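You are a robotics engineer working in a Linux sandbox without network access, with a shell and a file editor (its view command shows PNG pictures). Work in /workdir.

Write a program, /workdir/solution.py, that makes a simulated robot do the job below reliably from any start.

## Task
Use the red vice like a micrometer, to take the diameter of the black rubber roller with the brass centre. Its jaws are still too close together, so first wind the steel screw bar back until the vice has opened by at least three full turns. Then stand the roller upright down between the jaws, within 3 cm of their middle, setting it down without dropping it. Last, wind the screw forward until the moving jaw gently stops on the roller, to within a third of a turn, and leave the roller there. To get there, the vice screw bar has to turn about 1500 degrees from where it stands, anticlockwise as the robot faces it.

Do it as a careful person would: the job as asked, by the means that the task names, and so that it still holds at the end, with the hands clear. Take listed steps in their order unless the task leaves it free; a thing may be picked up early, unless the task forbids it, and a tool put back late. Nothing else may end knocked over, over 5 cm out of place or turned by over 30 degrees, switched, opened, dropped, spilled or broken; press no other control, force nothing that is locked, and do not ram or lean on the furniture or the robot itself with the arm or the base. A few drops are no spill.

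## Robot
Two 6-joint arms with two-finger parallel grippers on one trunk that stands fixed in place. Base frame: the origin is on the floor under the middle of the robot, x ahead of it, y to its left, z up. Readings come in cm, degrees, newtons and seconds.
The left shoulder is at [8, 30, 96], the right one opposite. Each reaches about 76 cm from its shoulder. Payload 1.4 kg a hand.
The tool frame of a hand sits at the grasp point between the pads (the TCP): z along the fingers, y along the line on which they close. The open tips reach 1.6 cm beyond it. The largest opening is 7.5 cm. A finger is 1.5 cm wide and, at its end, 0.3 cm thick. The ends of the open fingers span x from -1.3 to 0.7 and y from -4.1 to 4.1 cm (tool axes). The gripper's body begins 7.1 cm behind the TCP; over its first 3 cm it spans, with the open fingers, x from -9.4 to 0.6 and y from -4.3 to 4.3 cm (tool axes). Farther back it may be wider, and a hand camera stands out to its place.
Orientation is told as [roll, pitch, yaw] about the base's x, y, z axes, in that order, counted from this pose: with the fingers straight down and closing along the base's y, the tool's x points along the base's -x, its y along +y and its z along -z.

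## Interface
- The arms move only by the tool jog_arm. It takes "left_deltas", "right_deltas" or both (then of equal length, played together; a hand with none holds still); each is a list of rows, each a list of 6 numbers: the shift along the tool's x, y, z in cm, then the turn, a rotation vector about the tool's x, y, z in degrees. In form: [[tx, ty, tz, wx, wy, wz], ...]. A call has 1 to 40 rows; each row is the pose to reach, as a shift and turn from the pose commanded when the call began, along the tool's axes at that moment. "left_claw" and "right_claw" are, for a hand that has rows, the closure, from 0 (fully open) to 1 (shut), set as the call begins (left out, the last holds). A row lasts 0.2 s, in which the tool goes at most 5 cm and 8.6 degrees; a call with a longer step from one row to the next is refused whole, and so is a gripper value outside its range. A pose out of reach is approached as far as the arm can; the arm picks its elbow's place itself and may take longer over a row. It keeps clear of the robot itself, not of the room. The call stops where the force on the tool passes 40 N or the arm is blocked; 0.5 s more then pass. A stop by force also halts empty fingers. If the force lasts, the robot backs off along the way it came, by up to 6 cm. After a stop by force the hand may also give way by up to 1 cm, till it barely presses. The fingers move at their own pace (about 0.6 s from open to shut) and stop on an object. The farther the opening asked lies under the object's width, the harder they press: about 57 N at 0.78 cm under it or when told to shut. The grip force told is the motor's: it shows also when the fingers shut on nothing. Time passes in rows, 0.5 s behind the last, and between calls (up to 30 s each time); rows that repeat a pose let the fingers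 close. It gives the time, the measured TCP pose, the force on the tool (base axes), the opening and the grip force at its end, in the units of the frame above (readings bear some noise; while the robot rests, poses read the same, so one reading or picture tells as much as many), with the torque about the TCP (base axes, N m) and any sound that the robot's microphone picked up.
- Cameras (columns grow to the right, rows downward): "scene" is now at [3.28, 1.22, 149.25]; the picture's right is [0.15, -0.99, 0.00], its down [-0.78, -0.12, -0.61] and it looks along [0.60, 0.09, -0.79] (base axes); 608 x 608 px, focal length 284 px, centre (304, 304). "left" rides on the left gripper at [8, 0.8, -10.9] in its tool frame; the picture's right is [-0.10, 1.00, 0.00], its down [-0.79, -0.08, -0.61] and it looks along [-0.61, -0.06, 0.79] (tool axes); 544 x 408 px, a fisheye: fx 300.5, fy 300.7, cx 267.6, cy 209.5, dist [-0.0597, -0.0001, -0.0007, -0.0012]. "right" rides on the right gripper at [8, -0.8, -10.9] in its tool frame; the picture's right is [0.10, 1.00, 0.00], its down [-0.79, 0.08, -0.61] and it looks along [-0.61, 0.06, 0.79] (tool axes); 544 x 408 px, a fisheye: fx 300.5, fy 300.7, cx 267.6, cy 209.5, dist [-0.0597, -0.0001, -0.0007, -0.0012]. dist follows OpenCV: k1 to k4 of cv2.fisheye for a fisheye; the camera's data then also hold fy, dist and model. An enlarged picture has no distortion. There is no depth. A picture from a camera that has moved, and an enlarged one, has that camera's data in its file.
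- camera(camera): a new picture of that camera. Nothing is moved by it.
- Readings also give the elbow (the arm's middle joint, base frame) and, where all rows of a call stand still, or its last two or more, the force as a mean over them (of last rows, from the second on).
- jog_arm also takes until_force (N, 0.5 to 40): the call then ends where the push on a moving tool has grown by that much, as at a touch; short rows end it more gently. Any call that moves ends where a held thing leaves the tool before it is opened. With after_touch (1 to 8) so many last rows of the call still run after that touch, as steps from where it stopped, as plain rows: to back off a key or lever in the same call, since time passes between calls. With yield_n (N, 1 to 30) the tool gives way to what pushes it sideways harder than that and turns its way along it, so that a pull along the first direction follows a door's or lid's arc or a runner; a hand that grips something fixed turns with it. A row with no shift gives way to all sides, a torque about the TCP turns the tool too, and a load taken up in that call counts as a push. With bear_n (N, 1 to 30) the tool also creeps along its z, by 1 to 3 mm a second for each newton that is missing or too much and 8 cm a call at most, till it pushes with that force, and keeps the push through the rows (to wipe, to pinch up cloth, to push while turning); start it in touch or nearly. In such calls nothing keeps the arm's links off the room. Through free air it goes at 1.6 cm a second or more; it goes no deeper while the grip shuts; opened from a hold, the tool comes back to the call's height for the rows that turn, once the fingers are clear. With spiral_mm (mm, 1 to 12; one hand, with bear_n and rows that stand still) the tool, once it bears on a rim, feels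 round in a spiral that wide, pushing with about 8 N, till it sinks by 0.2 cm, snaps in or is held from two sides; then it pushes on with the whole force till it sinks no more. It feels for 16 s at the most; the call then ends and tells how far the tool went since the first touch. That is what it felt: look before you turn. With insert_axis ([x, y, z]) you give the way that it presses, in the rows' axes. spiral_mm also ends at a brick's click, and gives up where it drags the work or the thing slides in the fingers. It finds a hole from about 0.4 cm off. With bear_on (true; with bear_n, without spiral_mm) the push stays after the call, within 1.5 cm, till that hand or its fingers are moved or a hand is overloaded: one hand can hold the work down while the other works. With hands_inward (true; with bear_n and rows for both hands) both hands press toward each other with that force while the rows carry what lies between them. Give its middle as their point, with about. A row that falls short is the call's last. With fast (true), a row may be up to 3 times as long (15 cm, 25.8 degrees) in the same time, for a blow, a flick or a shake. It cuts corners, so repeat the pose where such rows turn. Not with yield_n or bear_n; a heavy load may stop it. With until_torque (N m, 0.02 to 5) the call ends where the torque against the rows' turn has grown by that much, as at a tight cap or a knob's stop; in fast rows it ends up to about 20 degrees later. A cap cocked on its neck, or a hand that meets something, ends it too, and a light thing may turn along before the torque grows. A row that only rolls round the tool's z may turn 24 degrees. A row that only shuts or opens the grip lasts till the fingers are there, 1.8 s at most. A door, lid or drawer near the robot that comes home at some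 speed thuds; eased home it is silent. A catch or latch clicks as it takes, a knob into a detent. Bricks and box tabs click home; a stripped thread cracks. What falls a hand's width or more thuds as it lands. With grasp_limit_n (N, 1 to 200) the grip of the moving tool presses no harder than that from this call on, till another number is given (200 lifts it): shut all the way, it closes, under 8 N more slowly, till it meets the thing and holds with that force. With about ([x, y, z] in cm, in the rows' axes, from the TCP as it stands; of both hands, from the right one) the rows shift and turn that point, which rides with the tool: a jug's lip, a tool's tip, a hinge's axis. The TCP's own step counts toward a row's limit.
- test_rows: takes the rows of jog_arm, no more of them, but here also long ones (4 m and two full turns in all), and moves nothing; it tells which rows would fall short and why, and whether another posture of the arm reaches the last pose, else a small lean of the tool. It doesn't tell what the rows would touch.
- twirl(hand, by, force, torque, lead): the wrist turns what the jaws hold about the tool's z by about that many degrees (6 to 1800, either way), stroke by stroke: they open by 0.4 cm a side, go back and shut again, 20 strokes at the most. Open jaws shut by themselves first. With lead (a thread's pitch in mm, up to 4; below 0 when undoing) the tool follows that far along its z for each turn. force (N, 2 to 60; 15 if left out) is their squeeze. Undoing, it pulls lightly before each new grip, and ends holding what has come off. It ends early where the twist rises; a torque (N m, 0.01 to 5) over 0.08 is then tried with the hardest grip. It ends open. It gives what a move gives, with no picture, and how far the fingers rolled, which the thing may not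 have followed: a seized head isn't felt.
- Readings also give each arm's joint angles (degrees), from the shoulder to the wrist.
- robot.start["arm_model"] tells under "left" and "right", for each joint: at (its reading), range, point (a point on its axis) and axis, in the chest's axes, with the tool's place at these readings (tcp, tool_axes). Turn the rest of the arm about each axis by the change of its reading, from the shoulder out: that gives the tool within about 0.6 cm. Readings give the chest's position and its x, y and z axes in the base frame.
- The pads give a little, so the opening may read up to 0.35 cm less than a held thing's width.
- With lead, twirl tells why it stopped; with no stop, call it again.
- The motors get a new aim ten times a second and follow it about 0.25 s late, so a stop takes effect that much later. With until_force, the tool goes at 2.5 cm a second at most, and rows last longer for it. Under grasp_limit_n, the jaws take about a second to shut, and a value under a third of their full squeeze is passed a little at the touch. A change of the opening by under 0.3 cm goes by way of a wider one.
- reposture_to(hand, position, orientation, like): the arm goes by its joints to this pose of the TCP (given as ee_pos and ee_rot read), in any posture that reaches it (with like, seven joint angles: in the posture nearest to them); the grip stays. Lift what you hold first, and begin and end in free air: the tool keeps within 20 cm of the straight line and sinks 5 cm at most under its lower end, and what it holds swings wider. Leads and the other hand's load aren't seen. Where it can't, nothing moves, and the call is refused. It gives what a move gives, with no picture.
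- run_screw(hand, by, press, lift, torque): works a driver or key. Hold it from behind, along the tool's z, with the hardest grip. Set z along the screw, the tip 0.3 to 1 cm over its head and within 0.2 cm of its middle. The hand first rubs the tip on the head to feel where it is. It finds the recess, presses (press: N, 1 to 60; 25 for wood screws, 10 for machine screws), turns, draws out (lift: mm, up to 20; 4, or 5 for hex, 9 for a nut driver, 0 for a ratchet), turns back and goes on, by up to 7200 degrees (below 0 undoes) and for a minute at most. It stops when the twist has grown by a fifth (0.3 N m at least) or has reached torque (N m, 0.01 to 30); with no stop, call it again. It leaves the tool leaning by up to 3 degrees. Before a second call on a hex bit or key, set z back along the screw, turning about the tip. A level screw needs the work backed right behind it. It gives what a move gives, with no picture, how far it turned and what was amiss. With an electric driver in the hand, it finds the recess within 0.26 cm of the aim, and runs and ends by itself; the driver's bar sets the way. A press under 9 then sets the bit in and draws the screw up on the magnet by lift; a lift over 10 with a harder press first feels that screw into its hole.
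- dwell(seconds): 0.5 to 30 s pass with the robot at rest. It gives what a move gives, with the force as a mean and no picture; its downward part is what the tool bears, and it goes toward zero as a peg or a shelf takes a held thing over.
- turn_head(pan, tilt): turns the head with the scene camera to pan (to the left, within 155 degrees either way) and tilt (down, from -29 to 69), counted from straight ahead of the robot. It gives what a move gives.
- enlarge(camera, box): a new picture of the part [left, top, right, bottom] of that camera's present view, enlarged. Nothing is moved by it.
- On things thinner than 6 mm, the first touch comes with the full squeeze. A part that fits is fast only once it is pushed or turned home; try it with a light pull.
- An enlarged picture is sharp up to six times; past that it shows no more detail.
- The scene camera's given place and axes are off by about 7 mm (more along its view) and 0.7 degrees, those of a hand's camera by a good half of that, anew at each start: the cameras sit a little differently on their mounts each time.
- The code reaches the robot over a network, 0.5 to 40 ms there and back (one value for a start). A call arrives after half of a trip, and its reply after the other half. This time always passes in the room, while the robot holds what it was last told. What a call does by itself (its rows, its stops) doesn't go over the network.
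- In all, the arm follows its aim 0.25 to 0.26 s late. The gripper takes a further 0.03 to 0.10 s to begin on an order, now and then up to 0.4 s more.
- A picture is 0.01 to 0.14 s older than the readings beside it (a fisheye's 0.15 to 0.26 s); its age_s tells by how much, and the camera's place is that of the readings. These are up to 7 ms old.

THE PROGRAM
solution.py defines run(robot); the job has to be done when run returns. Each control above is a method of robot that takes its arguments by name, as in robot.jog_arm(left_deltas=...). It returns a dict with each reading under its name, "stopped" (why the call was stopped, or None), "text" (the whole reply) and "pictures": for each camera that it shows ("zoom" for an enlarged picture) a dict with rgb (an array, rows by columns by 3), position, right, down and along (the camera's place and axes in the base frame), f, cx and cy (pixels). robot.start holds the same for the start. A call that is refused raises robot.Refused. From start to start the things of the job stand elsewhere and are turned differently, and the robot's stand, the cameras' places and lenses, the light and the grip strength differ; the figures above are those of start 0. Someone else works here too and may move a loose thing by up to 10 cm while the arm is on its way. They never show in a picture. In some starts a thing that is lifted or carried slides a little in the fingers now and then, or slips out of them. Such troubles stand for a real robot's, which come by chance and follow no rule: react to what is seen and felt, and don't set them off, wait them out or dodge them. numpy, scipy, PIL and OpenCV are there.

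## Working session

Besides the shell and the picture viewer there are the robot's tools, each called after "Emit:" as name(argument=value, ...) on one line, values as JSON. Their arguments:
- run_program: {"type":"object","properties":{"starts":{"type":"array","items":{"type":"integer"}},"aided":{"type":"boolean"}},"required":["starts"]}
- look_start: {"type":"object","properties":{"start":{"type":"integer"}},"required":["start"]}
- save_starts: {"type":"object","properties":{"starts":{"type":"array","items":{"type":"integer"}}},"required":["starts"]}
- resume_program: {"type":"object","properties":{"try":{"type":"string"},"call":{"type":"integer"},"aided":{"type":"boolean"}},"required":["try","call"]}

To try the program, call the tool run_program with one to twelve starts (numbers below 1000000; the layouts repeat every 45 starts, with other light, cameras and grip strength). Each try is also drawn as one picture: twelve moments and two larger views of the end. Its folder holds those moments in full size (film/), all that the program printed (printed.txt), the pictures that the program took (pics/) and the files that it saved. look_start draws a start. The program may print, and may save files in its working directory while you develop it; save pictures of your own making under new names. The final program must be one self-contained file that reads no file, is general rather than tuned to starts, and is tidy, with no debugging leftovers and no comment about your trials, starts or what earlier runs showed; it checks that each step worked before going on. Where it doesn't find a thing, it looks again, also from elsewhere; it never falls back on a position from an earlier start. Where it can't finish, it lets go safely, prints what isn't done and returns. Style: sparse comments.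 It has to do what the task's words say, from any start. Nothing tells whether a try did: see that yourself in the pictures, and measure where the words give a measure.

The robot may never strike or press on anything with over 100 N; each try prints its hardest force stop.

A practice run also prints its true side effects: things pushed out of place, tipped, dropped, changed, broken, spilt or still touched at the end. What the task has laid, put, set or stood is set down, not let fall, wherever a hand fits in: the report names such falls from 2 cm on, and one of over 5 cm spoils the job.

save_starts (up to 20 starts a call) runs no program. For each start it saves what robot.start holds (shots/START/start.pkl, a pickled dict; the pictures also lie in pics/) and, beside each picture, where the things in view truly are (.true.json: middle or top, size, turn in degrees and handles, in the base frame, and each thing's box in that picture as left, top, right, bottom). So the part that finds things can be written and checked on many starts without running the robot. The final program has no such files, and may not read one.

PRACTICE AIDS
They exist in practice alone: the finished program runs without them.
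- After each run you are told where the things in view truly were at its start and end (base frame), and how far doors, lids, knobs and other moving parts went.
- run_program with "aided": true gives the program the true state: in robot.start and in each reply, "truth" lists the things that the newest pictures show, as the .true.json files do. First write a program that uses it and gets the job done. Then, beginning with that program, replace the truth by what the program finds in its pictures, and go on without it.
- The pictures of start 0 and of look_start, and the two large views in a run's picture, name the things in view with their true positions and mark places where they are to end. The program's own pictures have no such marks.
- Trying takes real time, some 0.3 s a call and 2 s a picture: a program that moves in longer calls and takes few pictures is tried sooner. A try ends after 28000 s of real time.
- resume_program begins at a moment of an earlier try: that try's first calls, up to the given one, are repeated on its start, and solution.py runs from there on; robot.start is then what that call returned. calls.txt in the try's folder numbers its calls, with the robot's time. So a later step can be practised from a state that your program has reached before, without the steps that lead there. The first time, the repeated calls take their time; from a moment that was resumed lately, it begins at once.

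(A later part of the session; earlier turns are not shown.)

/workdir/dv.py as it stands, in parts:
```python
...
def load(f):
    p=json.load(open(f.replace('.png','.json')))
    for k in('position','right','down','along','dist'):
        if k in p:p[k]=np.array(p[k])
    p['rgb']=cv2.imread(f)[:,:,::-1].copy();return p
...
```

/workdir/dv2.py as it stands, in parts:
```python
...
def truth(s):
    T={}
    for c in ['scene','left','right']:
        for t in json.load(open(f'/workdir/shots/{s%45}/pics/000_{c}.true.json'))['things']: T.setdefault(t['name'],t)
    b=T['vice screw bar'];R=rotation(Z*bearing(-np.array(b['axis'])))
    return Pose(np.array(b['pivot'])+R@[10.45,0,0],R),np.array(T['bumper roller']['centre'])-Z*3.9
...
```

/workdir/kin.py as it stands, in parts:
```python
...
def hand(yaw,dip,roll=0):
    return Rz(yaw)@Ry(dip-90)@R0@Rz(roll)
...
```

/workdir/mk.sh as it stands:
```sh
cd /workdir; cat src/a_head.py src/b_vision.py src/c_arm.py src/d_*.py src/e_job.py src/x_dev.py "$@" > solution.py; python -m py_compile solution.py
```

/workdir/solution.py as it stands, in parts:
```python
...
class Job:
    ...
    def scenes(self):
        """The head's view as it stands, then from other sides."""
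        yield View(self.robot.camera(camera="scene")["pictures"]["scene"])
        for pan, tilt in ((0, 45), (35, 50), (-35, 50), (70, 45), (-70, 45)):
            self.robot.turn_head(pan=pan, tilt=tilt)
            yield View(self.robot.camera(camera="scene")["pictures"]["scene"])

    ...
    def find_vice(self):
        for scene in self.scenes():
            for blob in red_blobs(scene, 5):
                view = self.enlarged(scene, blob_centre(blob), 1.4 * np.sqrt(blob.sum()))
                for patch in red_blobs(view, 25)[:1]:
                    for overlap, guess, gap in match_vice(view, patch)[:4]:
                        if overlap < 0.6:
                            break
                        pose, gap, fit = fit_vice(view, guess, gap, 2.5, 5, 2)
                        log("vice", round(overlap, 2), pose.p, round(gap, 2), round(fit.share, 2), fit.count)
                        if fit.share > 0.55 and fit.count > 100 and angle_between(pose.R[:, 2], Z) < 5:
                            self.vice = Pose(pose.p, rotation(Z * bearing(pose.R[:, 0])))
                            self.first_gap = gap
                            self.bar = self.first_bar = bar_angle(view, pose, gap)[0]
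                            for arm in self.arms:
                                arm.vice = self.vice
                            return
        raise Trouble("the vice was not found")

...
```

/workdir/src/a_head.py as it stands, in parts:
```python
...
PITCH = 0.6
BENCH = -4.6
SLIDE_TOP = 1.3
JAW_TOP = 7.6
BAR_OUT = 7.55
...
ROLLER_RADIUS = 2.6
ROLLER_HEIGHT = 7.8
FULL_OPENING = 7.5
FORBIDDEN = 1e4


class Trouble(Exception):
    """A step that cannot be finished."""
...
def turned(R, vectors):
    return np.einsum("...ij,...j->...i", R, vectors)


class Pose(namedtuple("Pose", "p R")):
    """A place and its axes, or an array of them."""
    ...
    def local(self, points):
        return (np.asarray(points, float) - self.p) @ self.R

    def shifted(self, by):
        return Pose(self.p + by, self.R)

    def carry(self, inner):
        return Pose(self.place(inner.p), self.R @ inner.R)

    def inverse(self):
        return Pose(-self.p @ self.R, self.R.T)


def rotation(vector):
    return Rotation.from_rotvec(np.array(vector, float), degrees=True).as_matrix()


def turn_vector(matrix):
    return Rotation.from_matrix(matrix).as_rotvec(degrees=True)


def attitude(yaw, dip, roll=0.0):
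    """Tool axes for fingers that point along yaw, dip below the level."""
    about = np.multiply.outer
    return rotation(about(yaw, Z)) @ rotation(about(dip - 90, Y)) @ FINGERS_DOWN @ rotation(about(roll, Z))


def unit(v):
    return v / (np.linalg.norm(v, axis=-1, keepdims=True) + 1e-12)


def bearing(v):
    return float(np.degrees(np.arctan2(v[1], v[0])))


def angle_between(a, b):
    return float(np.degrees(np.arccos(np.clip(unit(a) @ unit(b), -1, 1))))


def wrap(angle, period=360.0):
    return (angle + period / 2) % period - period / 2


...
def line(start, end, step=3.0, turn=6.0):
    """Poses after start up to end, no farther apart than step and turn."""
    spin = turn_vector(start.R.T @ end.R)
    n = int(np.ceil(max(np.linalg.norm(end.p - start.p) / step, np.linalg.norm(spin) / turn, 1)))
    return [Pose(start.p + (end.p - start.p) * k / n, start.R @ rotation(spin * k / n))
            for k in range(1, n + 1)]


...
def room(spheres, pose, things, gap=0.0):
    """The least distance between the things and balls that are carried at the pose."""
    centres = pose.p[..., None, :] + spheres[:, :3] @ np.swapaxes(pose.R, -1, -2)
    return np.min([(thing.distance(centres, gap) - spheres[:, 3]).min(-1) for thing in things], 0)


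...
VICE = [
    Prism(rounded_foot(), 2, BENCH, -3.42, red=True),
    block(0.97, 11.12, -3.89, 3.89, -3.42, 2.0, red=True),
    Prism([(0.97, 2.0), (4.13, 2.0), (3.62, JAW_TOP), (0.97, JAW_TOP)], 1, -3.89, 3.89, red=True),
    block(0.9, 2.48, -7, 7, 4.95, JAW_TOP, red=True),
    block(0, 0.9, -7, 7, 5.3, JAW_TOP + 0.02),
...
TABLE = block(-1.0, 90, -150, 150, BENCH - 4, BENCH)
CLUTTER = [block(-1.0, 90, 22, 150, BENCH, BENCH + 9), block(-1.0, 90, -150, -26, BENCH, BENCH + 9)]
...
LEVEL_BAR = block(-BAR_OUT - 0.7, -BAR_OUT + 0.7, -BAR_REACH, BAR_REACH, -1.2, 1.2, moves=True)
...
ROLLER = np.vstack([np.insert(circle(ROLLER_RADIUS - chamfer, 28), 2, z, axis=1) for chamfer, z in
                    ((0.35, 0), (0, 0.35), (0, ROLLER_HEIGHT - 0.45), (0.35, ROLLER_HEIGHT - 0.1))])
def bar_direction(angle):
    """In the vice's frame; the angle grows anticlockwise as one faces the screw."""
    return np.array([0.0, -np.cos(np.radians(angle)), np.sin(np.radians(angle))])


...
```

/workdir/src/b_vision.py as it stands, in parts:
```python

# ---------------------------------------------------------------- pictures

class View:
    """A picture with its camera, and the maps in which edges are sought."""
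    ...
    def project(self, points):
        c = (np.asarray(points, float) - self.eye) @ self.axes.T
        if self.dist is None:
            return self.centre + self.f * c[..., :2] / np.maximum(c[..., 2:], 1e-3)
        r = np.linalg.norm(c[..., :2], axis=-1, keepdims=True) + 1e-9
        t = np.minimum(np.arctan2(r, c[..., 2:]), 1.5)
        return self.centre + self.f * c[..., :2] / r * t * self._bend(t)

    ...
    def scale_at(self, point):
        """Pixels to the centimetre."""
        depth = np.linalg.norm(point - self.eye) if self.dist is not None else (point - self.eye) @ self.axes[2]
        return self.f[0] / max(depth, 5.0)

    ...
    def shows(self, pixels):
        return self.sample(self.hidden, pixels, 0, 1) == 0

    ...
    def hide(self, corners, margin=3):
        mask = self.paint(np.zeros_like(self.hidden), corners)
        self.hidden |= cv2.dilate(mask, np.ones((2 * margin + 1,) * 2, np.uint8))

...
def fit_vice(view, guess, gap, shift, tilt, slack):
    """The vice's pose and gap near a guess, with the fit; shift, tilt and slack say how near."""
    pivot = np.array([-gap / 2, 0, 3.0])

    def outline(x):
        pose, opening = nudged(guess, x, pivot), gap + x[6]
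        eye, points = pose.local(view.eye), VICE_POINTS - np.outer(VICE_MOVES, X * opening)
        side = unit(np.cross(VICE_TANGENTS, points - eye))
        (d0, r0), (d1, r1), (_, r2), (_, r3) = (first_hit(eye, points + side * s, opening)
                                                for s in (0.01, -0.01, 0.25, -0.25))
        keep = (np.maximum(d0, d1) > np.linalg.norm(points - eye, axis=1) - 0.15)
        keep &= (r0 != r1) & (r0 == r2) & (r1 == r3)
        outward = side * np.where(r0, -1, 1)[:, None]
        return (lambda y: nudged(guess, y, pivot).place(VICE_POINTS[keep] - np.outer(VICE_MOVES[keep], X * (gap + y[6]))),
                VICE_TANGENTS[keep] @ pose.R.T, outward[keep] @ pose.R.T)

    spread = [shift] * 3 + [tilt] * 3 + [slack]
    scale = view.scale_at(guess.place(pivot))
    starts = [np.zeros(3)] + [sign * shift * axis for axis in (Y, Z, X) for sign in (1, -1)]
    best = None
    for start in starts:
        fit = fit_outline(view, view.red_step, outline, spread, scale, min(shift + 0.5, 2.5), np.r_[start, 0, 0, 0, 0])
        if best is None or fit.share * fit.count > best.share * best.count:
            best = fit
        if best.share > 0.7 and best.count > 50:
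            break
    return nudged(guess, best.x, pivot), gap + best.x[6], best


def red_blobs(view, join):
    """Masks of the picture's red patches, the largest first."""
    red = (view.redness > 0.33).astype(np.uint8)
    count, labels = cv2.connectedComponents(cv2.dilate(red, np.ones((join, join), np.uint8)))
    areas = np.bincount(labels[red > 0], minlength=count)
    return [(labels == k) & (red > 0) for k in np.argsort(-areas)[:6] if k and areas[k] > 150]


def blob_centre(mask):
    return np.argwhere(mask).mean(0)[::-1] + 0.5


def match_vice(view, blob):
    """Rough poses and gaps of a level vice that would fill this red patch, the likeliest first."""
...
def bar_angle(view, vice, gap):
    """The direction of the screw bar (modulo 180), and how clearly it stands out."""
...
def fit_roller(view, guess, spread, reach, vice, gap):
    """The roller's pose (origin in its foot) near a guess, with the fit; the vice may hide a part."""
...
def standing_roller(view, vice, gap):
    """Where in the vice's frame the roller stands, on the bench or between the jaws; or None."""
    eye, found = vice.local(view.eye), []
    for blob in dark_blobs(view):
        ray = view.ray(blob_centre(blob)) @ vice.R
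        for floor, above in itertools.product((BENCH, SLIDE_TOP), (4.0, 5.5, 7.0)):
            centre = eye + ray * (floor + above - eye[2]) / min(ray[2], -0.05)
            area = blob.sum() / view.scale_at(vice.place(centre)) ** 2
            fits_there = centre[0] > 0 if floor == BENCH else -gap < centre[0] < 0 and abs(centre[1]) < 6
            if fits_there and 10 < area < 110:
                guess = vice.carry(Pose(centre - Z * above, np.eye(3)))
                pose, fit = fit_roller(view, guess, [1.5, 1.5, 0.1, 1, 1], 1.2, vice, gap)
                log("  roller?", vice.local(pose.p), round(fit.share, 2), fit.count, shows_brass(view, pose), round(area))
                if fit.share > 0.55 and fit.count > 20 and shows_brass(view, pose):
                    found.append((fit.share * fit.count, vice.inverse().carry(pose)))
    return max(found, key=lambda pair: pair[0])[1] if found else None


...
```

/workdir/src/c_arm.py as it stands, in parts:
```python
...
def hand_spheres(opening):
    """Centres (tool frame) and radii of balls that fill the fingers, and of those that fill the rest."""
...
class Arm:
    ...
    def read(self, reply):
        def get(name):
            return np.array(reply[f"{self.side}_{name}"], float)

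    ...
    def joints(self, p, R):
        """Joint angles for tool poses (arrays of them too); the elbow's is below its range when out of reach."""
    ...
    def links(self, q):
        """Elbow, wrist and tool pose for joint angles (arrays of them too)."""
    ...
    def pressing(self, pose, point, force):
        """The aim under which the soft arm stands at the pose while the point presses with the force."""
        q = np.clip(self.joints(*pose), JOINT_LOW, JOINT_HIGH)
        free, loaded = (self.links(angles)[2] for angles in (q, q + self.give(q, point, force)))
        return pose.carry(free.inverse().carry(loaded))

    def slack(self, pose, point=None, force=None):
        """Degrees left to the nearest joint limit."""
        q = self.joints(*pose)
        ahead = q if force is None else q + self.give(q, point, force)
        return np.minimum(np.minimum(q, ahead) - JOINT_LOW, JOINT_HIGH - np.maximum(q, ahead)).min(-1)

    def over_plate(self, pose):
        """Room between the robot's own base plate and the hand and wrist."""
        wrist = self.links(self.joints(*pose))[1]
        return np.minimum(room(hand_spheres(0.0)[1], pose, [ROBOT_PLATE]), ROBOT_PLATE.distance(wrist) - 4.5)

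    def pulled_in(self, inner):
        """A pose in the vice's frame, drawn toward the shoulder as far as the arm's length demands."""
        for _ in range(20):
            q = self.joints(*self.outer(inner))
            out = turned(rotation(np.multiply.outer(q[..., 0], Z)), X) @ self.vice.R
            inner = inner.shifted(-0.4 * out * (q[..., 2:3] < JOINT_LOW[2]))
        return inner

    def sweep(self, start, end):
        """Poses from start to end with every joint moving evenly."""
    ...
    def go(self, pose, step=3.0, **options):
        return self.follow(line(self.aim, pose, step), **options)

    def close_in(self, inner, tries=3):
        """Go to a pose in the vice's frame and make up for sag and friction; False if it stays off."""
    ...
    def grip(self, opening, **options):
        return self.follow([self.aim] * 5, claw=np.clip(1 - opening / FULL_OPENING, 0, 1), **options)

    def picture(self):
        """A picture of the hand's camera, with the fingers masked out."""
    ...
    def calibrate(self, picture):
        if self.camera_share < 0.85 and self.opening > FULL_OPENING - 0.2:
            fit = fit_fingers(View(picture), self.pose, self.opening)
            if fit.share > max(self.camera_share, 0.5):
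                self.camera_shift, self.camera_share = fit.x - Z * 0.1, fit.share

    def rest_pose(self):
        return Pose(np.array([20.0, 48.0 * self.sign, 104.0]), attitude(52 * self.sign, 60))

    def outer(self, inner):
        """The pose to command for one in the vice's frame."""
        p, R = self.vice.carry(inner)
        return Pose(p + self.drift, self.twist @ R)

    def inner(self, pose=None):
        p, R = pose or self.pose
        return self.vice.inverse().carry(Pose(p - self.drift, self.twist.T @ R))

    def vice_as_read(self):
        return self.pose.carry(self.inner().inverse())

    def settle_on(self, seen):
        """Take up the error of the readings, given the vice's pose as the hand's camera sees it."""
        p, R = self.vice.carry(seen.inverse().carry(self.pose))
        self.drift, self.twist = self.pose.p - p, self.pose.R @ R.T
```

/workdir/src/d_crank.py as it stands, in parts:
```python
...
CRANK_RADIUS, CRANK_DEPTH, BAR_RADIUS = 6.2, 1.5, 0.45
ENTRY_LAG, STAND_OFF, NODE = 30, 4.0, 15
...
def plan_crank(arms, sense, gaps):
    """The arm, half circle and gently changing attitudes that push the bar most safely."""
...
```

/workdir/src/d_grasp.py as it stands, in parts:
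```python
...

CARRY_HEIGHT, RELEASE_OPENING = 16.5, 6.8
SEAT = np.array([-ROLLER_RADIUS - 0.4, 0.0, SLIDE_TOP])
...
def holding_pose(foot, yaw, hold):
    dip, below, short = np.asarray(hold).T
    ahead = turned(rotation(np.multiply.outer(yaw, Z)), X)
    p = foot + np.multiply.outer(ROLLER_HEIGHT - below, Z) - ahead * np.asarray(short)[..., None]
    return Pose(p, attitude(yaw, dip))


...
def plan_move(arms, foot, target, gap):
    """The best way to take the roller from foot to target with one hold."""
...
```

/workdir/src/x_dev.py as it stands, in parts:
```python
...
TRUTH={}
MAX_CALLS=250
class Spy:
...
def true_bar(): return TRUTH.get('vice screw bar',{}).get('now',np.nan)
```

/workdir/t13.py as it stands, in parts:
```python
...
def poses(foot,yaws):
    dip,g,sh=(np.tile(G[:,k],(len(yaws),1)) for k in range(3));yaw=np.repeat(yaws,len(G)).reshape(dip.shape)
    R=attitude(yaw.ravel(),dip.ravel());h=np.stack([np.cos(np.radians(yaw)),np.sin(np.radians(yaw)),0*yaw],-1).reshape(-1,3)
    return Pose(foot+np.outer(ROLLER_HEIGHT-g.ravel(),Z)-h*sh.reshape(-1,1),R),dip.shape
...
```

```bash
cd /workdir; python - <<'E'
import re
p='src/b_vision.py';s=open(p).read()
s=s.replace("if best.share > 0.7 and best.count > 50:","if best.share > (0.7 if shift > 1 else 0.56) and best.count > 50:")
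s=s.replace("""            fits_there = centre[0] > 0 if floor == BENCH else -gap < centre[0] < 0 and abs(centre[1]) < 6
            if fits_there and 10 < area < 110:""","""            nearest, farthest, aside = (0, 50, 35) if floor == BENCH else (-gap, 0, 6)
            if nearest < centre[0] < farthest and abs(centre[1]) < aside and 10 < area < 110:""")
s=s.replace("""                log("  roller?", vice""","""                if fit.share > 0.4: log("  roller?", vice""")
open(p,'w').write(s)
p='src/c_arm.py';s=open(p).read()
s=s.replace('''    def rest_pose(self):
        return Pose(np.array([20.0, 48.0 * self.sign, 104.0]), attitude(52 * self.sign, 60))
''','''    def raised(self, inner):
        return self.pulled_in(inner.shifted(Z * max(CARRY_HEIGHT - inner.p[2], 0)))

    def rise(self):
        """Straight up into the free air above the vice."""
        start = self.inner(self.aim)
        self.follow([self.outer(self.pulled_in(pose)) for pose in line(start, self.raised(start), 2.0)])

    def travel(self, inner):
        """Go to a pose in the vice's frame from above."""
        self.follow(self.sweep(self.aim, self.outer(self.raised(inner))) + line(*map(self.outer, (self.raised(inner), inner))))

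    def park(self):
        rest = Pose(np.array([20.0, 48.0 * self.sign, 104.0]), attitude(52 * self.sign, 60))
        self.follow(self.sweep(self.aim, rest), claw=0)
''')
open(p,'w').write(s)
p='src/d_grasp.py';s=open(p).read()
s=s.replace("CARRY_HEIGHT, RELEASE_OPENING = 16.5, 6.8","RELEASE_OPENING = 6.8")
open(p,'w').write(s)
p='src/a_head.py';s=open(p).read()
s=s.replace("FULL_OPENING = 7.5\n","FULL_OPENING = 7.5\nCARRY_HEIGHT = 16.5\n")
open(p,'w').write(s)
E
cat > src/e_job.py <<'E'


# ---------------------------------------------------------------- the job

OPENING_TURN = 1450.0


class Job:
    def __init__(self, robot):
        self.robot = robot
        self.arms = [Arm(robot, side) for side in ("left", "right")]
        self.vice = None
        self.first_bar = self.first_gap = self.turn = 0.0
        self.width = 2 * ROLLER_RADIUS

    @property
    def gap(self):
        return self.first_gap + self.turn * PITCH / 360

    # ---- looking

    def scenes(self):
        """The head's view as it stands, then from other sides."""
        yield View(self.robot.camera(camera="scene")["pictures"]["scene"])
        for pan, tilt in ((0, 45), (35, 50), (-35, 50), (70, 45), (-70, 45)):
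            self.robot.turn_head(pan=pan, tilt=tilt)
            yield View(self.robot.camera(camera="scene")["pictures"]["scene"])

    def enlarged(self, scene, pixel, half):
        half = int(np.clip(half, 25, scene.size.min() // 2 - 1))
        left, top = (int(c) for c in np.clip(np.subtract(pixel, half), 0, scene.size - 2 * half))
        box = [left, top, left + 2 * half, top + 2 * half]
        return View(self.robot.enlarge(camera="scene", box=box)["pictures"]["zoom"])

    def find_vice(self):
        for scene in self.scenes():
            for blob in red_blobs(scene, 5):
                view = self.enlarged(scene, blob_centre(blob), 1.4 * np.sqrt(blob.sum()))
                for patch in red_blobs(view, 25)[:1]:
                    for overlap, guess, gap in match_vice(view, patch)[:4]:
                        if overlap < 0.6:
                            break
                        pose, gap, fit = fit_vice(view, guess, gap, 2.5, 5, 2)
                        log("vice", round(overlap, 2), pose.p, round(gap, 2), round(fit.share, 2), fit.count)
                        if fit.share > 0.55 and fit.count > 100 and angle_between(pose.R[:, 2], Z) < 5:
                            self.vice = Pose(pose.p, rotation(Z * bearing(pose.R[:, 0])))
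                            self.first_gap, self.first_bar = gap, bar_angle(view, pose, gap)[0]
                            for arm in self.arms:
                                arm.vice = self.vice
                            return
        raise Trouble("the vice was not found")

    def overviews(self, *frames):
        """Enlarged views from the head, each with the vice's pose and gap in it; frames are (middle, radius)."""
        for scene in self.scenes():
            for middle, radius in frames:
                centre = self.vice.place(middle)
                pixel = scene.project(centre)
                if scene.shows(pixel[None])[0]:
                    view = self.enlarged(scene, pixel, radius * scene.scale_at(centre))
                    pose, gap, fit = fit_vice(view, self.vice, self.gap, 1.5, 2, 0.7)
                    log("overview", pose.p, round(gap, 2), round(self.gap, 2), round(fit.share, 2), fit.count)
                    if fit.share > 0.55 and fit.count > 80:
                        yield view, pose, gap

    def read_screw(self):
        """Set the count of the screw's turn right by the gap and the bar, as the head sees them."""
        for view, pose, gap in self.overviews(([-2, 0, 1], 17)):
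            by_gap = (gap - self.first_gap) * 360 / PITCH
            near = by_gap if abs(by_gap - self.turn) > 110 else self.turn
            self.turn = near + wrap(bar_angle(view, pose, gap)[0] - self.first_bar - near, 180)
            log("read_screw", round(by_gap), round(self.turn), "true", true_bar() - 2880)
            return
        raise Trouble("the vice is out of sight")

    def find_roller(self):
        for view, pose, gap in self.overviews(([9, 3, 0], 22), ([16, 3, -2], 36)):
            roller = standing_roller(view, pose, gap)
            if roller:
                log("roller", roller.p, turn_vector(roller.R), true_roller(self))
                return roller.p
        raise Trouble("no upright roller is to be seen")

    def sight(self, arm, shift=1.0, slack=0.1, view=None):
        """Correct an arm by its camera's view of the vice; gives that view, or None."""
        view = view or arm.picture()
        pose, gap, fit = fit_vice(view, arm.vice_as_read(), self.gap, shift, 2 * shift + 1, slack)
        good = fit.share > 0.5 and fit.count > 30
        if good:
            arm.settle_on(pose)
        log("sight", good, round(fit.share, 2), fit.count, "gap", round(gap, 2), round(self.gap, 2), arm.drift, turn_vector(arm.twist), fit.doubt[[0, 1, 2, 6]])
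        return view if good else None

    def sight_from(self, arm, inner, shift, slack=0.1):
        """Look at the vice from a pose, or failing that from farther back."""
        for back in (0, 3, 6):
            arm.go(arm.outer(inner.shifted(back * (0.5 * Z - unit(inner.R[:, 2] * [1, 1, 0])))))
            view = self.sight(arm, shift + back / 4, slack)
            if view:
                return view
        raise Trouble(f"the {arm.side} hand's camera does not find the vice")

    # ---- the screw

    def push(self, crank, start, goal, fine=False):
        """Push the bar from start to goal, learning on the way what force that takes; gives how far it went."""
        arm, sense = crank.arm, crank.sense
        front, force, gone = start - sense * ENTRY_LAG, 0.0, 0.0
        for _ in range(40 if fine else 24):
            gap = self.gap + sense * gone * PITCH / 360
            wanted = front + sense * np.clip(sense * (goal - front), 5, 10 if fine else 20)
            pose, point = crank.pose(wanted, gap)
            pose, push = arm.outer(pose), self.vice.R @ bar_direction(wanted + 90 * sense)
            arm.go(arm.pressing(pose, point, force * push))
            front = crank.front(arm.inner(), gap, wanted)
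            softness = (arm.pressing(pose, point, push).place(point) - pose.place(point)) @ push
            force = np.clip(force + 0.8 * sense * np.radians(wanted - front) * CRANK_RADIUS / softness, 0, 10)
            gone = max(gone, sense * (front - start))
            at = arm.inner().place(point) + X * (gap + BAR_OUT)
            log("  want %.0f front %.0f turn %.0f true %.0f r %.1f x %.1f force %.1f soft %.2f F %.1f |F| %.0f tilt %.0f" % (wanted, front, self.turn + sense * gone, true_bar() - 2880, np.hypot(*at[1:]), at[0], force, softness, -arm.force @ push, np.linalg.norm(arm.force), angle_between(arm.pose.R[:, 2], pose.R[:, 2])), true_roller(self) if sense < 0 else "")
            if sense * (goal - front) < 3 or force >= 10:
                break
        return gone, force >= 10

    def line_up(self, crank):
        """Bring the fingers before the place behind the bar where they go in; gives the bar's angle."""
        arm, sense = crank.arm, crank.sense
        for _ in range(3):
            start = crank.first + sense * ((sense * (self.first_bar + self.turn - crank.first) + 15) % 180 - 15)
            entry = crank.pose(start - sense * ENTRY_LAG, self.gap)[0]
            view = self.sight_from(arm, entry.shifted(-X * STAND_OFF), 1.0)
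            angle, clarity = bar_angle(view, arm.vice_as_read(), self.gap)
            error = wrap(angle - start, 180)
            log("bar error", round(error, 1), "clarity", round(clarity, 1), "turn", round(self.turn + error), "true", true_bar() - 2880)
            if clarity < (1.2 if abs(error) < 20 else 2.0):
                return start
            self.turn += error
            if abs(error) < 15:
                return start + error
        raise Trouble("the screw bar is not where it is expected")

    def stroke(self, crank, goal):
        """One half turn at the most; True if the screw stopped it."""
        arm, sense = crank.arm, crank.sense
        start = self.line_up(crank)
        entry = crank.pose(start - sense * ENTRY_LAG, self.gap)[0]
        arm.follow(line(arm.aim, arm.outer(entry.shifted(-X * STAND_OFF))) + line(*(arm.outer(entry.shifted(-X * out)) for out in (STAND_OFF, 0)), 1.5))
        way = min(180 - sense * (start - crank.first), sense * (goal - self.turn))
        gone, stalled = self.push(crank, start, start + sense * way, sense < 0 and self.gap < self.width + 0.35)
        self.turn += sense * gone
        leaving = crank.pose(start + sense * (gone - 10), self.gap)[0]
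        arm.go(arm.outer(leaving))
        arm.go(arm.outer(leaving.shifted(-X * STAND_OFF)))
        return stalled

    def wind(self, goal):
        """Wind the screw until it has turned this far from where it first stood, or stops; True if it stops."""
        sense = 1 if goal > self.turn else -1
        crank = plan_crank(self.arms, sense, (self.gap, self.first_gap + goal * PITCH / 360))
        arm, stalled = crank.arm, False
        ready = crank.pose(crank.first - sense * ENTRY_LAG, self.gap)[0].shifted(-X * (STAND_OFF + 2))
        arm.travel(ready)
        self.sight_from(arm, ready, 2.0, 0.5)
        arm.grip(0, grasp_limit_n=20)
        for _ in range(int(abs(goal - self.turn) / 150) + 3):
            stalled = self.stroke(crank, goal)
            if stalled or sense * (goal - self.turn) < 8:
                break
        arm.rise()
        arm.park()
        self.read_screw()
        return stalled

    # ---- the roller

    def watch(self, arm, foot, spread):
        """The roller's foot as the hand's camera sees it near where it is expected, or None."""
        view, vice = arm.picture(), arm.vice_as_read()
        pose, fit = fit_roller(view, vice.carry(Pose(foot, np.eye(3))), [spread] * 3 + [2, 2], spread, vice, self.gap)
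        roller = vice.inverse().carry(pose)
        log("watch", roller.p - foot, turn_vector(roller.R), round(fit.share, 2), fit.count, fit.doubt, "hand", arm.inner().p, true_roller(self))
        return roller.place(Z * ROLLER_HEIGHT) - Z * ROLLER_HEIGHT if fit.share > 0.5 and fit.count > 12 else None

    def pick(self, move, foot):
        arm = move.arm

        def hold(up):
            return arm.pulled_in(holding_pose(foot, move.pick_yaw, move.hold).shifted(Z * up))

        clear = ROLLER_HEIGHT + 0.8 - room(np.vstack(hand_spheres(FULL_OPENING)), hold(0), [TABLE])
        arm.travel(hold(clear))
        for up, spread in ((clear, 1.5), (3.0, 0.7), (0.0, 0.5)):
            arm.close_in(hold(up))
            foot = self.watch(arm, foot, spread)
            if foot is None:
                return None
        arm.close_in(hold(0))
        arm.grip(0, grasp_limit_n=200)
        log("gripped", arm.opening, true_roller(self))
        return arm.inner().inverse().carry(Pose(foot, np.eye(3)))

    def in_hand(self, arm, held):
        """The hand's view with the roller masked out, and the roller's pose in the hand."""
        view = arm.picture()
        pose, fit = fit_roller(view, arm.pose.carry(held), [0.5, 0.5, 0.8, 4, 4], 0.8, arm.vice_as_read(), self.gap)
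        new = arm.pose.inverse().carry(pose)
        log("in hand", held.inverse().carry(new).p, turn_vector(held.R.T @ new.R), round(fit.share, 2), fit.count, fit.doubt, arm.opening)
        if fit.share > 0.5 and fit.count > 12:
            held = new
        view.hide(arm.pose.carry(held).place(ROLLER), 6)
        return view, held

    def place(self, move, held, unloaded):
        arm = move.arm
        R = attitude(move.place_yaw, move.hold[0])

        def carrying(foot):
            upright = rotation(np.degrees(np.cross(R @ held.R[:, 2], Z))) @ R
            return Pose(foot - upright @ held.p, upright)

        def report(what):
            log(what, "believed", arm.inner().carry(held).p, turn_vector(arm.inner().carry(held).R)[:2], "true", true_roller(self), arm.force)

        arm.rise()
        over = move.target * [1, 1, 0] + Z * (JAW_TOP + 1.8)
        back = turned(rotation(Z * move.place_yaw), X) * -8
        arm.close_in(arm.raised(arm.inner()))
        for foot in (over + back, over, over - Z * 5):
            arm.close_in(arm.pulled_in(carrying(foot)))
            view, held = self.in_hand(arm, held)
            self.sight(arm, 0.7, view=view)
            arm.close_in(arm.pulled_in(carrying(foot)))
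            report("carry")
        arm.close_in(carrying(move.target + Z * 1.0))
        report("low")
        goal, loaded = arm.outer(carrying(move.target)), arm.sag
        for z in np.arange(0.6, -2.5, -0.4):
            arm.go(Pose(goal.p + loaded.p + Z * z, loaded.R @ goal.R))
            report("down %.1f" % z)
            if arm.pose.p[2] - goal.p[2] - z > loaded.p[2] - unloaded.p[2] + 0.5:
                break
        arm.grip(RELEASE_OPENING)
        report("open")
        arm.sag = unloaded

    def move_roller(self, foot):
        move = plan_move(self.arms, foot, np.array([-self.gap / 2, 0, SLIDE_TOP]), self.gap)
        log("move", round(move.cost), move.arm.side, move.hold, move.pick_yaw, move.place_yaw)
        arm = move.arm
        lookout = holding_pose(move.target + Z * 6 - turned(rotation(Z * move.place_yaw), X) * 8, move.place_yaw, move.hold)
        arm.travel(lookout)
        self.sight_from(arm, lookout, 2.0)
        arm.rise()
        held = self.pick(move, foot)
        if held:
            self.place(move, held, arm.sag)
        arm.rise()
        arm.park()


def run(robot):
    robot = Spy(robot)
    job = Job(robot)
    for arm in job.arms:
        arm.calibrate(robot.start["pictures"][arm.side])
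        arm.go(arm.pose.shifted(Z * 9))
        arm.park()
    job.find_vice()
    job.wind(OPENING_TURN)
    for _ in range(3):
        foot = job.find_roller()
        if foot[0] < 0:
            break
        job.move_roller(foot)
    job.wind((job.width - 0.5 - job.first_gap) * 360 / PITCH)
    job.find_roller()
E
cat >> src/x_dev.py <<'E'
def true_roller(job):
    t,b=TRUTH.get('bumper roller'),TRUTH.get('vice screw bar')
    if not t or not b: return None
    if 'pose' not in TRUTH:
        R=rotation(Z*bearing(-np.array(b['axis'])));TRUTH['pose']=Pose(np.array(b['pivot'])+R@[10.9+(b['now']-2880)*0/600,0,0],R)
    return TRUTH['pose'].local(np.array(t['centre'])-Z*3.9),t['tilt']
E
sed -i 's/^MAX_CALLS=250/MAX_CALLS=480/' src/x_dev.py; sh mk.sh
cat > t18.py <<'E'
exec(open('dv2.py').read())
for f in ('c_arm','d_crank','d_grasp'): exec(open(f'/workdir/src/{f}.py').read())
log=lambda *a:None
class Rb: pass
r=Rb();r.start=pickle.load(open(f'shots/0/start.pkl','rb'))
arms=[Arm(r,x) for x in('left','right')]
rec=[]
def follow(self,poses,claw=None,**o):
    prev=self.aim
    for p in poses:
        assert np.linalg.norm(p.p-prev.p)<5 and np.linalg.norm(turn_vector(prev.R.T@p.R))<8.6,(p,prev)
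        prev=p
    rec.extend(poses);self.aim=self.pose=poses[-1];return True
Arm.follow=follow
def check(a,gap,skip=0):
    P=Pose(np.array([p.p for p in rec]),np.array([p.R for p in rec]));rec.clear()
    I=a.vice.inverse().carry(P);S=np.vstack(hand_spheres(7.5))
    el,wr,_=a.links(a.joints(*P))
    return np.array([room(S,I,VICE+[TABLE,LEVEL_BAR],gap).min(),room(S,I,CLUTTER,gap).min(),a.over_plate(P).min(),a.slack(P).min()]).round(1)
seen=set()
for s in range(45):
    vice,rol=truth(s);vice=vice.shifted(vice.R[:,0]*.45);foot=vice.local(rol);foot[2]=BENCH
    for a in arms:a.vice=vice;a.park()
    rec.clear();out=[]
    key=tuple((vice.p/2).round())
    if key not in seen:
      seen.add(key)
      for sense in (1,-1):
        c=plan_crank(arms,sense,(4.8,7.25));a=c.arm
        a.travel(c.pose(c.first-sense*ENTRY_LAG,4.8 if sense>0 else 7.25)[0].shifted(-X*6));o1=check(a,4.8 if sense>0 else 7.25);o2=[]
        for k in (0,60,120,170):
            a.aim=a.outer(c.pose(c.first+sense*k,7.25)[0].shifted(-X*4));a.rise();a.park();o2.append(check(a,7.25))
        out+=[a.side,c.first,o1,np.min(o2,0)]
      print(s,vice.p,*out)
    m=plan_move(arms,foot,np.array([-3.6,0,1.3]),7.25);a=m.arm
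    look=holding_pose(m.target+Z*6-turned(rotation(Z*m.place_yaw),X)*8,m.place_yaw,m.hold)
    a.travel(look);a.rise();o1=check(a,7.25);a.travel(a.pulled_in(holding_pose(foot,m.pick_yaw,m.hold).shifted(Z*5)));a.rise();a.park()
    print('   ',s,round(m.cost),a.side,m.hold,round(m.pick_yaw),round(m.place_yaw),o1,check(a,7.25))
E
python t18.py
```

```text
0 [60.91 19.91 89.6 ] right 105 [ 3.2 17.3 14.  24.3] [ 0.6 16.8  6.8 17.5] right 75 [ 3.2 17.8  3.4 18.8] [ 0.6 16.8  6.2 19.3]
    0 7 left [37.5  1.6  0. ] -41 -4 [ 4.4  9.8 20.5  2.1] [ 3.1  5.9 18.8  3.3]
1 [57.41 16.41 89.6 ] right 105 [ 3.2 16.7 12.2 17.9] [ 0.6 16.7  3.4 15.6] right 75 [ 3.2 17.8  3.4 12.5] [ 0.6 16.8  5.6 15.8]
    1 4 left [45.   2.2  0. ] -38 -8 [ 3.7  9.8 18.  -3.6] [ 5.9  3.2 18.8  0.2]
2 [57.41  9.31 89.6 ] right 105 [ 3.2 17.2 11.8 14.9] [ 0.3 16.4  2.8 13.9] right 75 [ 3.7 18.4  7.6 26.1] [ 0.3 16.5  8.2 17.3]
    2 8 left [42.5  1.6  0. ] -51 -10 [  4.4   9.7  15.6 -38.2] [ 3.1  4.9 17.1 -1. ]
    3 9 left [35.   1.6  0. ] -46 -5 [  4.5   9.5  14.9 -65.1] [ 4.2  4.9 17.7 -4.1]
4 [50.31 23.51 89.6 ] right 90 [ 2.7 15.5  9.1 17.9] [-0.5 16.3  3.5 18.6] right 75 [ 3.2 17.7  3.4 16.5] [ 0.6 16.4  3.2 16. ]
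    4 2 left [55.   2.2  0. ] -37 -7 [ 3.6  9.1 16.1  8. ] [ 2.   7.9 18.8  0.3]
5 [50.31 16.41 89.6 ] right 90 [ 2.7 15.9  8.4 13.5] [-0.5 16.7  4.1 12.9] right 75 [ 3.7 18.4  6.4 27.9] [ 0.3 16.5  3.3 14.2]
    5 2 left [55.   2.2  0. ] -38 -6 [ 3.6  9.3 16.1 -6. ] [ 6.1  4.9 18.8 -3.1]
6 [ 52.2 -24.   89.6] right 75 [ 3.1 15.3  4.8 11.8] [-0.5 14.3  1.7 11.9] left 120 [ 3.4  8.4  0.4 13.4] [-0.3  7.4  2.2  0.7]
    6 48 right [22.5  0.7  1. ] -12 8 [ 5.6 12.5  9.4 30.1] [ 0.4 11.6 13.4  4.5]
7 [60.91 12.91 89.6 ] right 105 [ 3.2 17.  13.8 20.6] [ 0.6 16.8  6.2 16.5] right 75 [ 3.2 17.8  3.4 11.9] [ 0.6 16.8  5.6 16. ]
    7 7 left [42.5  2.2  0. ] -39 -11 [  3.8   9.7  18.1 -19.4] [ 3.9  2.7 18.8  1.3]
    8 6 left [42.5  2.2  0. ] -39 -10 [  3.8   9.7  15.4 -30.9] [ 5.6  2.5 17.4 -1.5]
9 [53.91 12.91 89.6 ] right 90 [ 2.7 15.8 11.7 16. ] [ 0.  16.8  2.5 13.8] right 75 [ 3.7 18.4  7.  27.7] [ 0.3 16.5  5.3 14.6]
    9 2 left [55.   2.2  0. ] -43 -3 [  3.6   9.6  16.1 -22.1] [  5.    4.7  18.8 -10.5]
10 [64.51  2.31 89.6 ] right 105 [ 3.2 17.8 14.4 23. ] [ 0.3 16.8  8.8 15.4] right 75 [ 2.7 17.2  4.5 11.6] [ 0.6 16.8  7.9 16.5]
    10 42 left [30.   0.7  0.5] -16 -33 [ 5.4  9.3 19.7 11.7] [ 2.1  5.8 18.8  2.7]
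11 [53.91 19.91 89.6 ] right 105 [ 3.2 16.4  9.2 16.1] [ 0.3 16.4  1.6 15.5] right 75 [ 3.2 17.8  3.4 14. ] [ 0.6 16.8  4.  15.4]
    11 2 left [52.5  2.2  0. ] -37 -6 [ 3.6  9.4 15.5 -0.3] [ 4.6  5.6 18.8  1.4]
    12 7 left [42.5  2.2  0. ] -45 -11 [  3.8   9.7  18.1 -19.4] [ 3.3  1.9 18.8  4.3]
    13 6 left [42.5  2.2  0. ] -50 -10 [  3.8   9.7  15.4 -30.9] [ 3.9  4.2 17.2 -0.9]
14 [58.81 -7.91 89.6 ] left 105 [ 3.7 17.8  7.6 28.8] [ 0.6 16.4  8.2 16.2] left 75 [ 3.2 17.8 11.3 13.7] [ 0.3 16.5  3.9 14.6]
    14 48 right [37.5  1.1  0. ] 37 16 [ 4.9  9.6 15.9 -7.9] [-1.8  8.3 18.5  1.1]
    15 19 right [25.   1.6  0. ] 62 11 [ 4.6  9.5 17.5 -2.2] [ 3.1  8.3 18.8  1.2]
    16 30 left [30.   1.6  0. ] -40 -33 [ 4.5  9.4 19.7  9.5] [ 5.6  1.4 18.8  2.7]
    17 36 right [22.5  0.7  0.5] 1 8 [ 5.6 12.5  9.4 30.2] [ 0.5  9.2 13.4  3.6]
    18 10 right [35.   1.6  0. ] -31 3 [ 4.5 12.3 11.7 29.3] [ 1.6  8.  16.6  3.6]
    19 8 left [35.   1.6  0. ] -40 -3 [ 4.5  9.6 18.7 -5.2] [ 4.6  5.8 18.8  1. ]
    20 3 left [50.   2.2  0. ] -41 -8 [  3.7   9.7  14.9 -11.2] [ 6.   4.1 18.8 -6.8]
    21 23 right [25.   1.6  0. ] 68 11 [ 4.6  9.5 17.5 -2.2] [ 2.8  8.3 18.8  1.4]
    22 12 left [52.5  1.1  0. ] -35 -13 [ 4.7  9.9 17.3 -3.2] [ 3.1  6.8 18.8 -0.1]
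    23 2 left [55.   2.2  0. ] -46 -3 [  3.6   9.6  16.1 -22.1] [  4.    5.4  18.8 -10.6]
24 [ 52.2 -29.   89.6] right 45 [ 1.7 15.6  3.8 11.4] [ 0.6 15.2  2.6 10.1] right 150 [ 1.7 16.2  2.   9.1] [ 0.4 15.2  3.8 10.6]
    24 10 right [30.   1.6  0. ] -42 1 [ 4.5 14.5 10.4 29.7] [ 1.8  8.  15.8  2.2]
    25 33 left [22.5  1.1  0.5] -44 -23 [ 5.2  9.4 19.8  1.1] [ 3.8  1.9 18.8  0.4]
    26 8 left [37.5  1.6  0. ] -40 -3 [ 4.4  9.7 18.4 -6.3] [ 4.8  5.6 18.8 -0.4]
    27 8 left [35.   1.6  0. ] -41 -6 [  4.5   9.6  18.6 -43.3] [ 4.8  2.7 18.8  2.2]
    28 31 left [30.   1.6  0. ] -39 -33 [ 4.5  9.4 19.7  9.5] [ 4.2  3.6 18.8  1.7]
    29 17 left [45.   1.1  0. ] -21 -15 [  4.8   9.7  16.  -13.1] [ 2.4  7.1 17.3  0.3]
    30 15 right [27.5  1.6  0. ] -22 8 [ 4.6 12.5  9.7 29.5] [ 0.1 10.5 14.9  3.9]
    31 2 left [55.   2.2  0. ] -38 -6 [ 3.6  9.5 16.1 -2.6] [ 4.4  5.7 18.8 -0.1]
    32 2 left [55.   2.2  0. ] -40 -8 [ 3.6  9.9 17.8 -7.8] [ 3.9  4.7 18.8 -4.2]
    33 10 left [32.5  1.6  0. ] -44 -5 [  4.5   9.5  15.2 -59.5] [ 3.9  4.5 17.8 -5.1]
    34 5 right [35.   1.6  0. ] -30 1 [ 4.5 14.5 11.7 28.9] [ 1.7  8.  16.6  4.6]
    35 9 left [35.   1.6  0. ] -42 -5 [  4.5   9.5  14.9 -65.1] [ 4.2  2.9 17.5 -5.3]
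    36 6 left [42.5  2.2  0. ] -38 -10 [  3.8   9.7  15.4 -30.9] [ 5.6  2.8 16.9 -2.8]
37 [64.51 16.41 89.6 ] right 105 [ 3.2 17.5 14.7 27.1] [ 0.6 16.8  9.7 18. ] right 75 [ 3.2 17.8  5.8 18.3] [ 0.8 16.8  9.2 12. ]
    37 11 left [37.5  1.6  0. ] -42 -11 [ 4.4  9.8 20.4  5. ] [ 3.4  2.6 18.8  0.9]
    38 38 left [22.5  1.1  0.5] -41 -23 [ 5.2  9.4 19.8  1.1] [ 2.   2.  18.2  5.2]
    39 11 left [30.   1.6  0. ] -39 -8 [ 4.5  9.2 17.8 16.2] [ 4.9  6.1 18.8  1. ]
    40 11 right [32.5  1.6  0. ] -37 1 [ 4.5 14.5 11.  29.3] [ 1.3  8.5 16.   0.9]
    41 6 left [42.5  2.2  0. ] -47 -10 [  3.8   9.7  15.4 -30.9] [ 5.4  4.2 17.4 -0.8]
    42 9 left [32.5  1.6  0. ] -39 -3 [ 4.5  9.5 19.  -4.1] [ 4.3  6.2 18.8  0.4]
    43 2 left [55.   2.2  0. ] -24 -6 [ 3.6  9.5 16.1 -2.6] [ 1.8  7.4 18.8 -0.2]
44 [64.51  9.31 89.6 ] right 105 [ 3.2 17.5 14.4 24.2] [ 0.6 16.8  9.4 13.5] right 75 [ 3.2 17.8  5.1 12.2] [ 0.6 16.8  8.5 18.6]
    44 20 left [32.5  1.1  0. ] -50 -23 [ 5.   9.4 19.9  4.7] [ 3.7  3.2 18.8  3.8]
```

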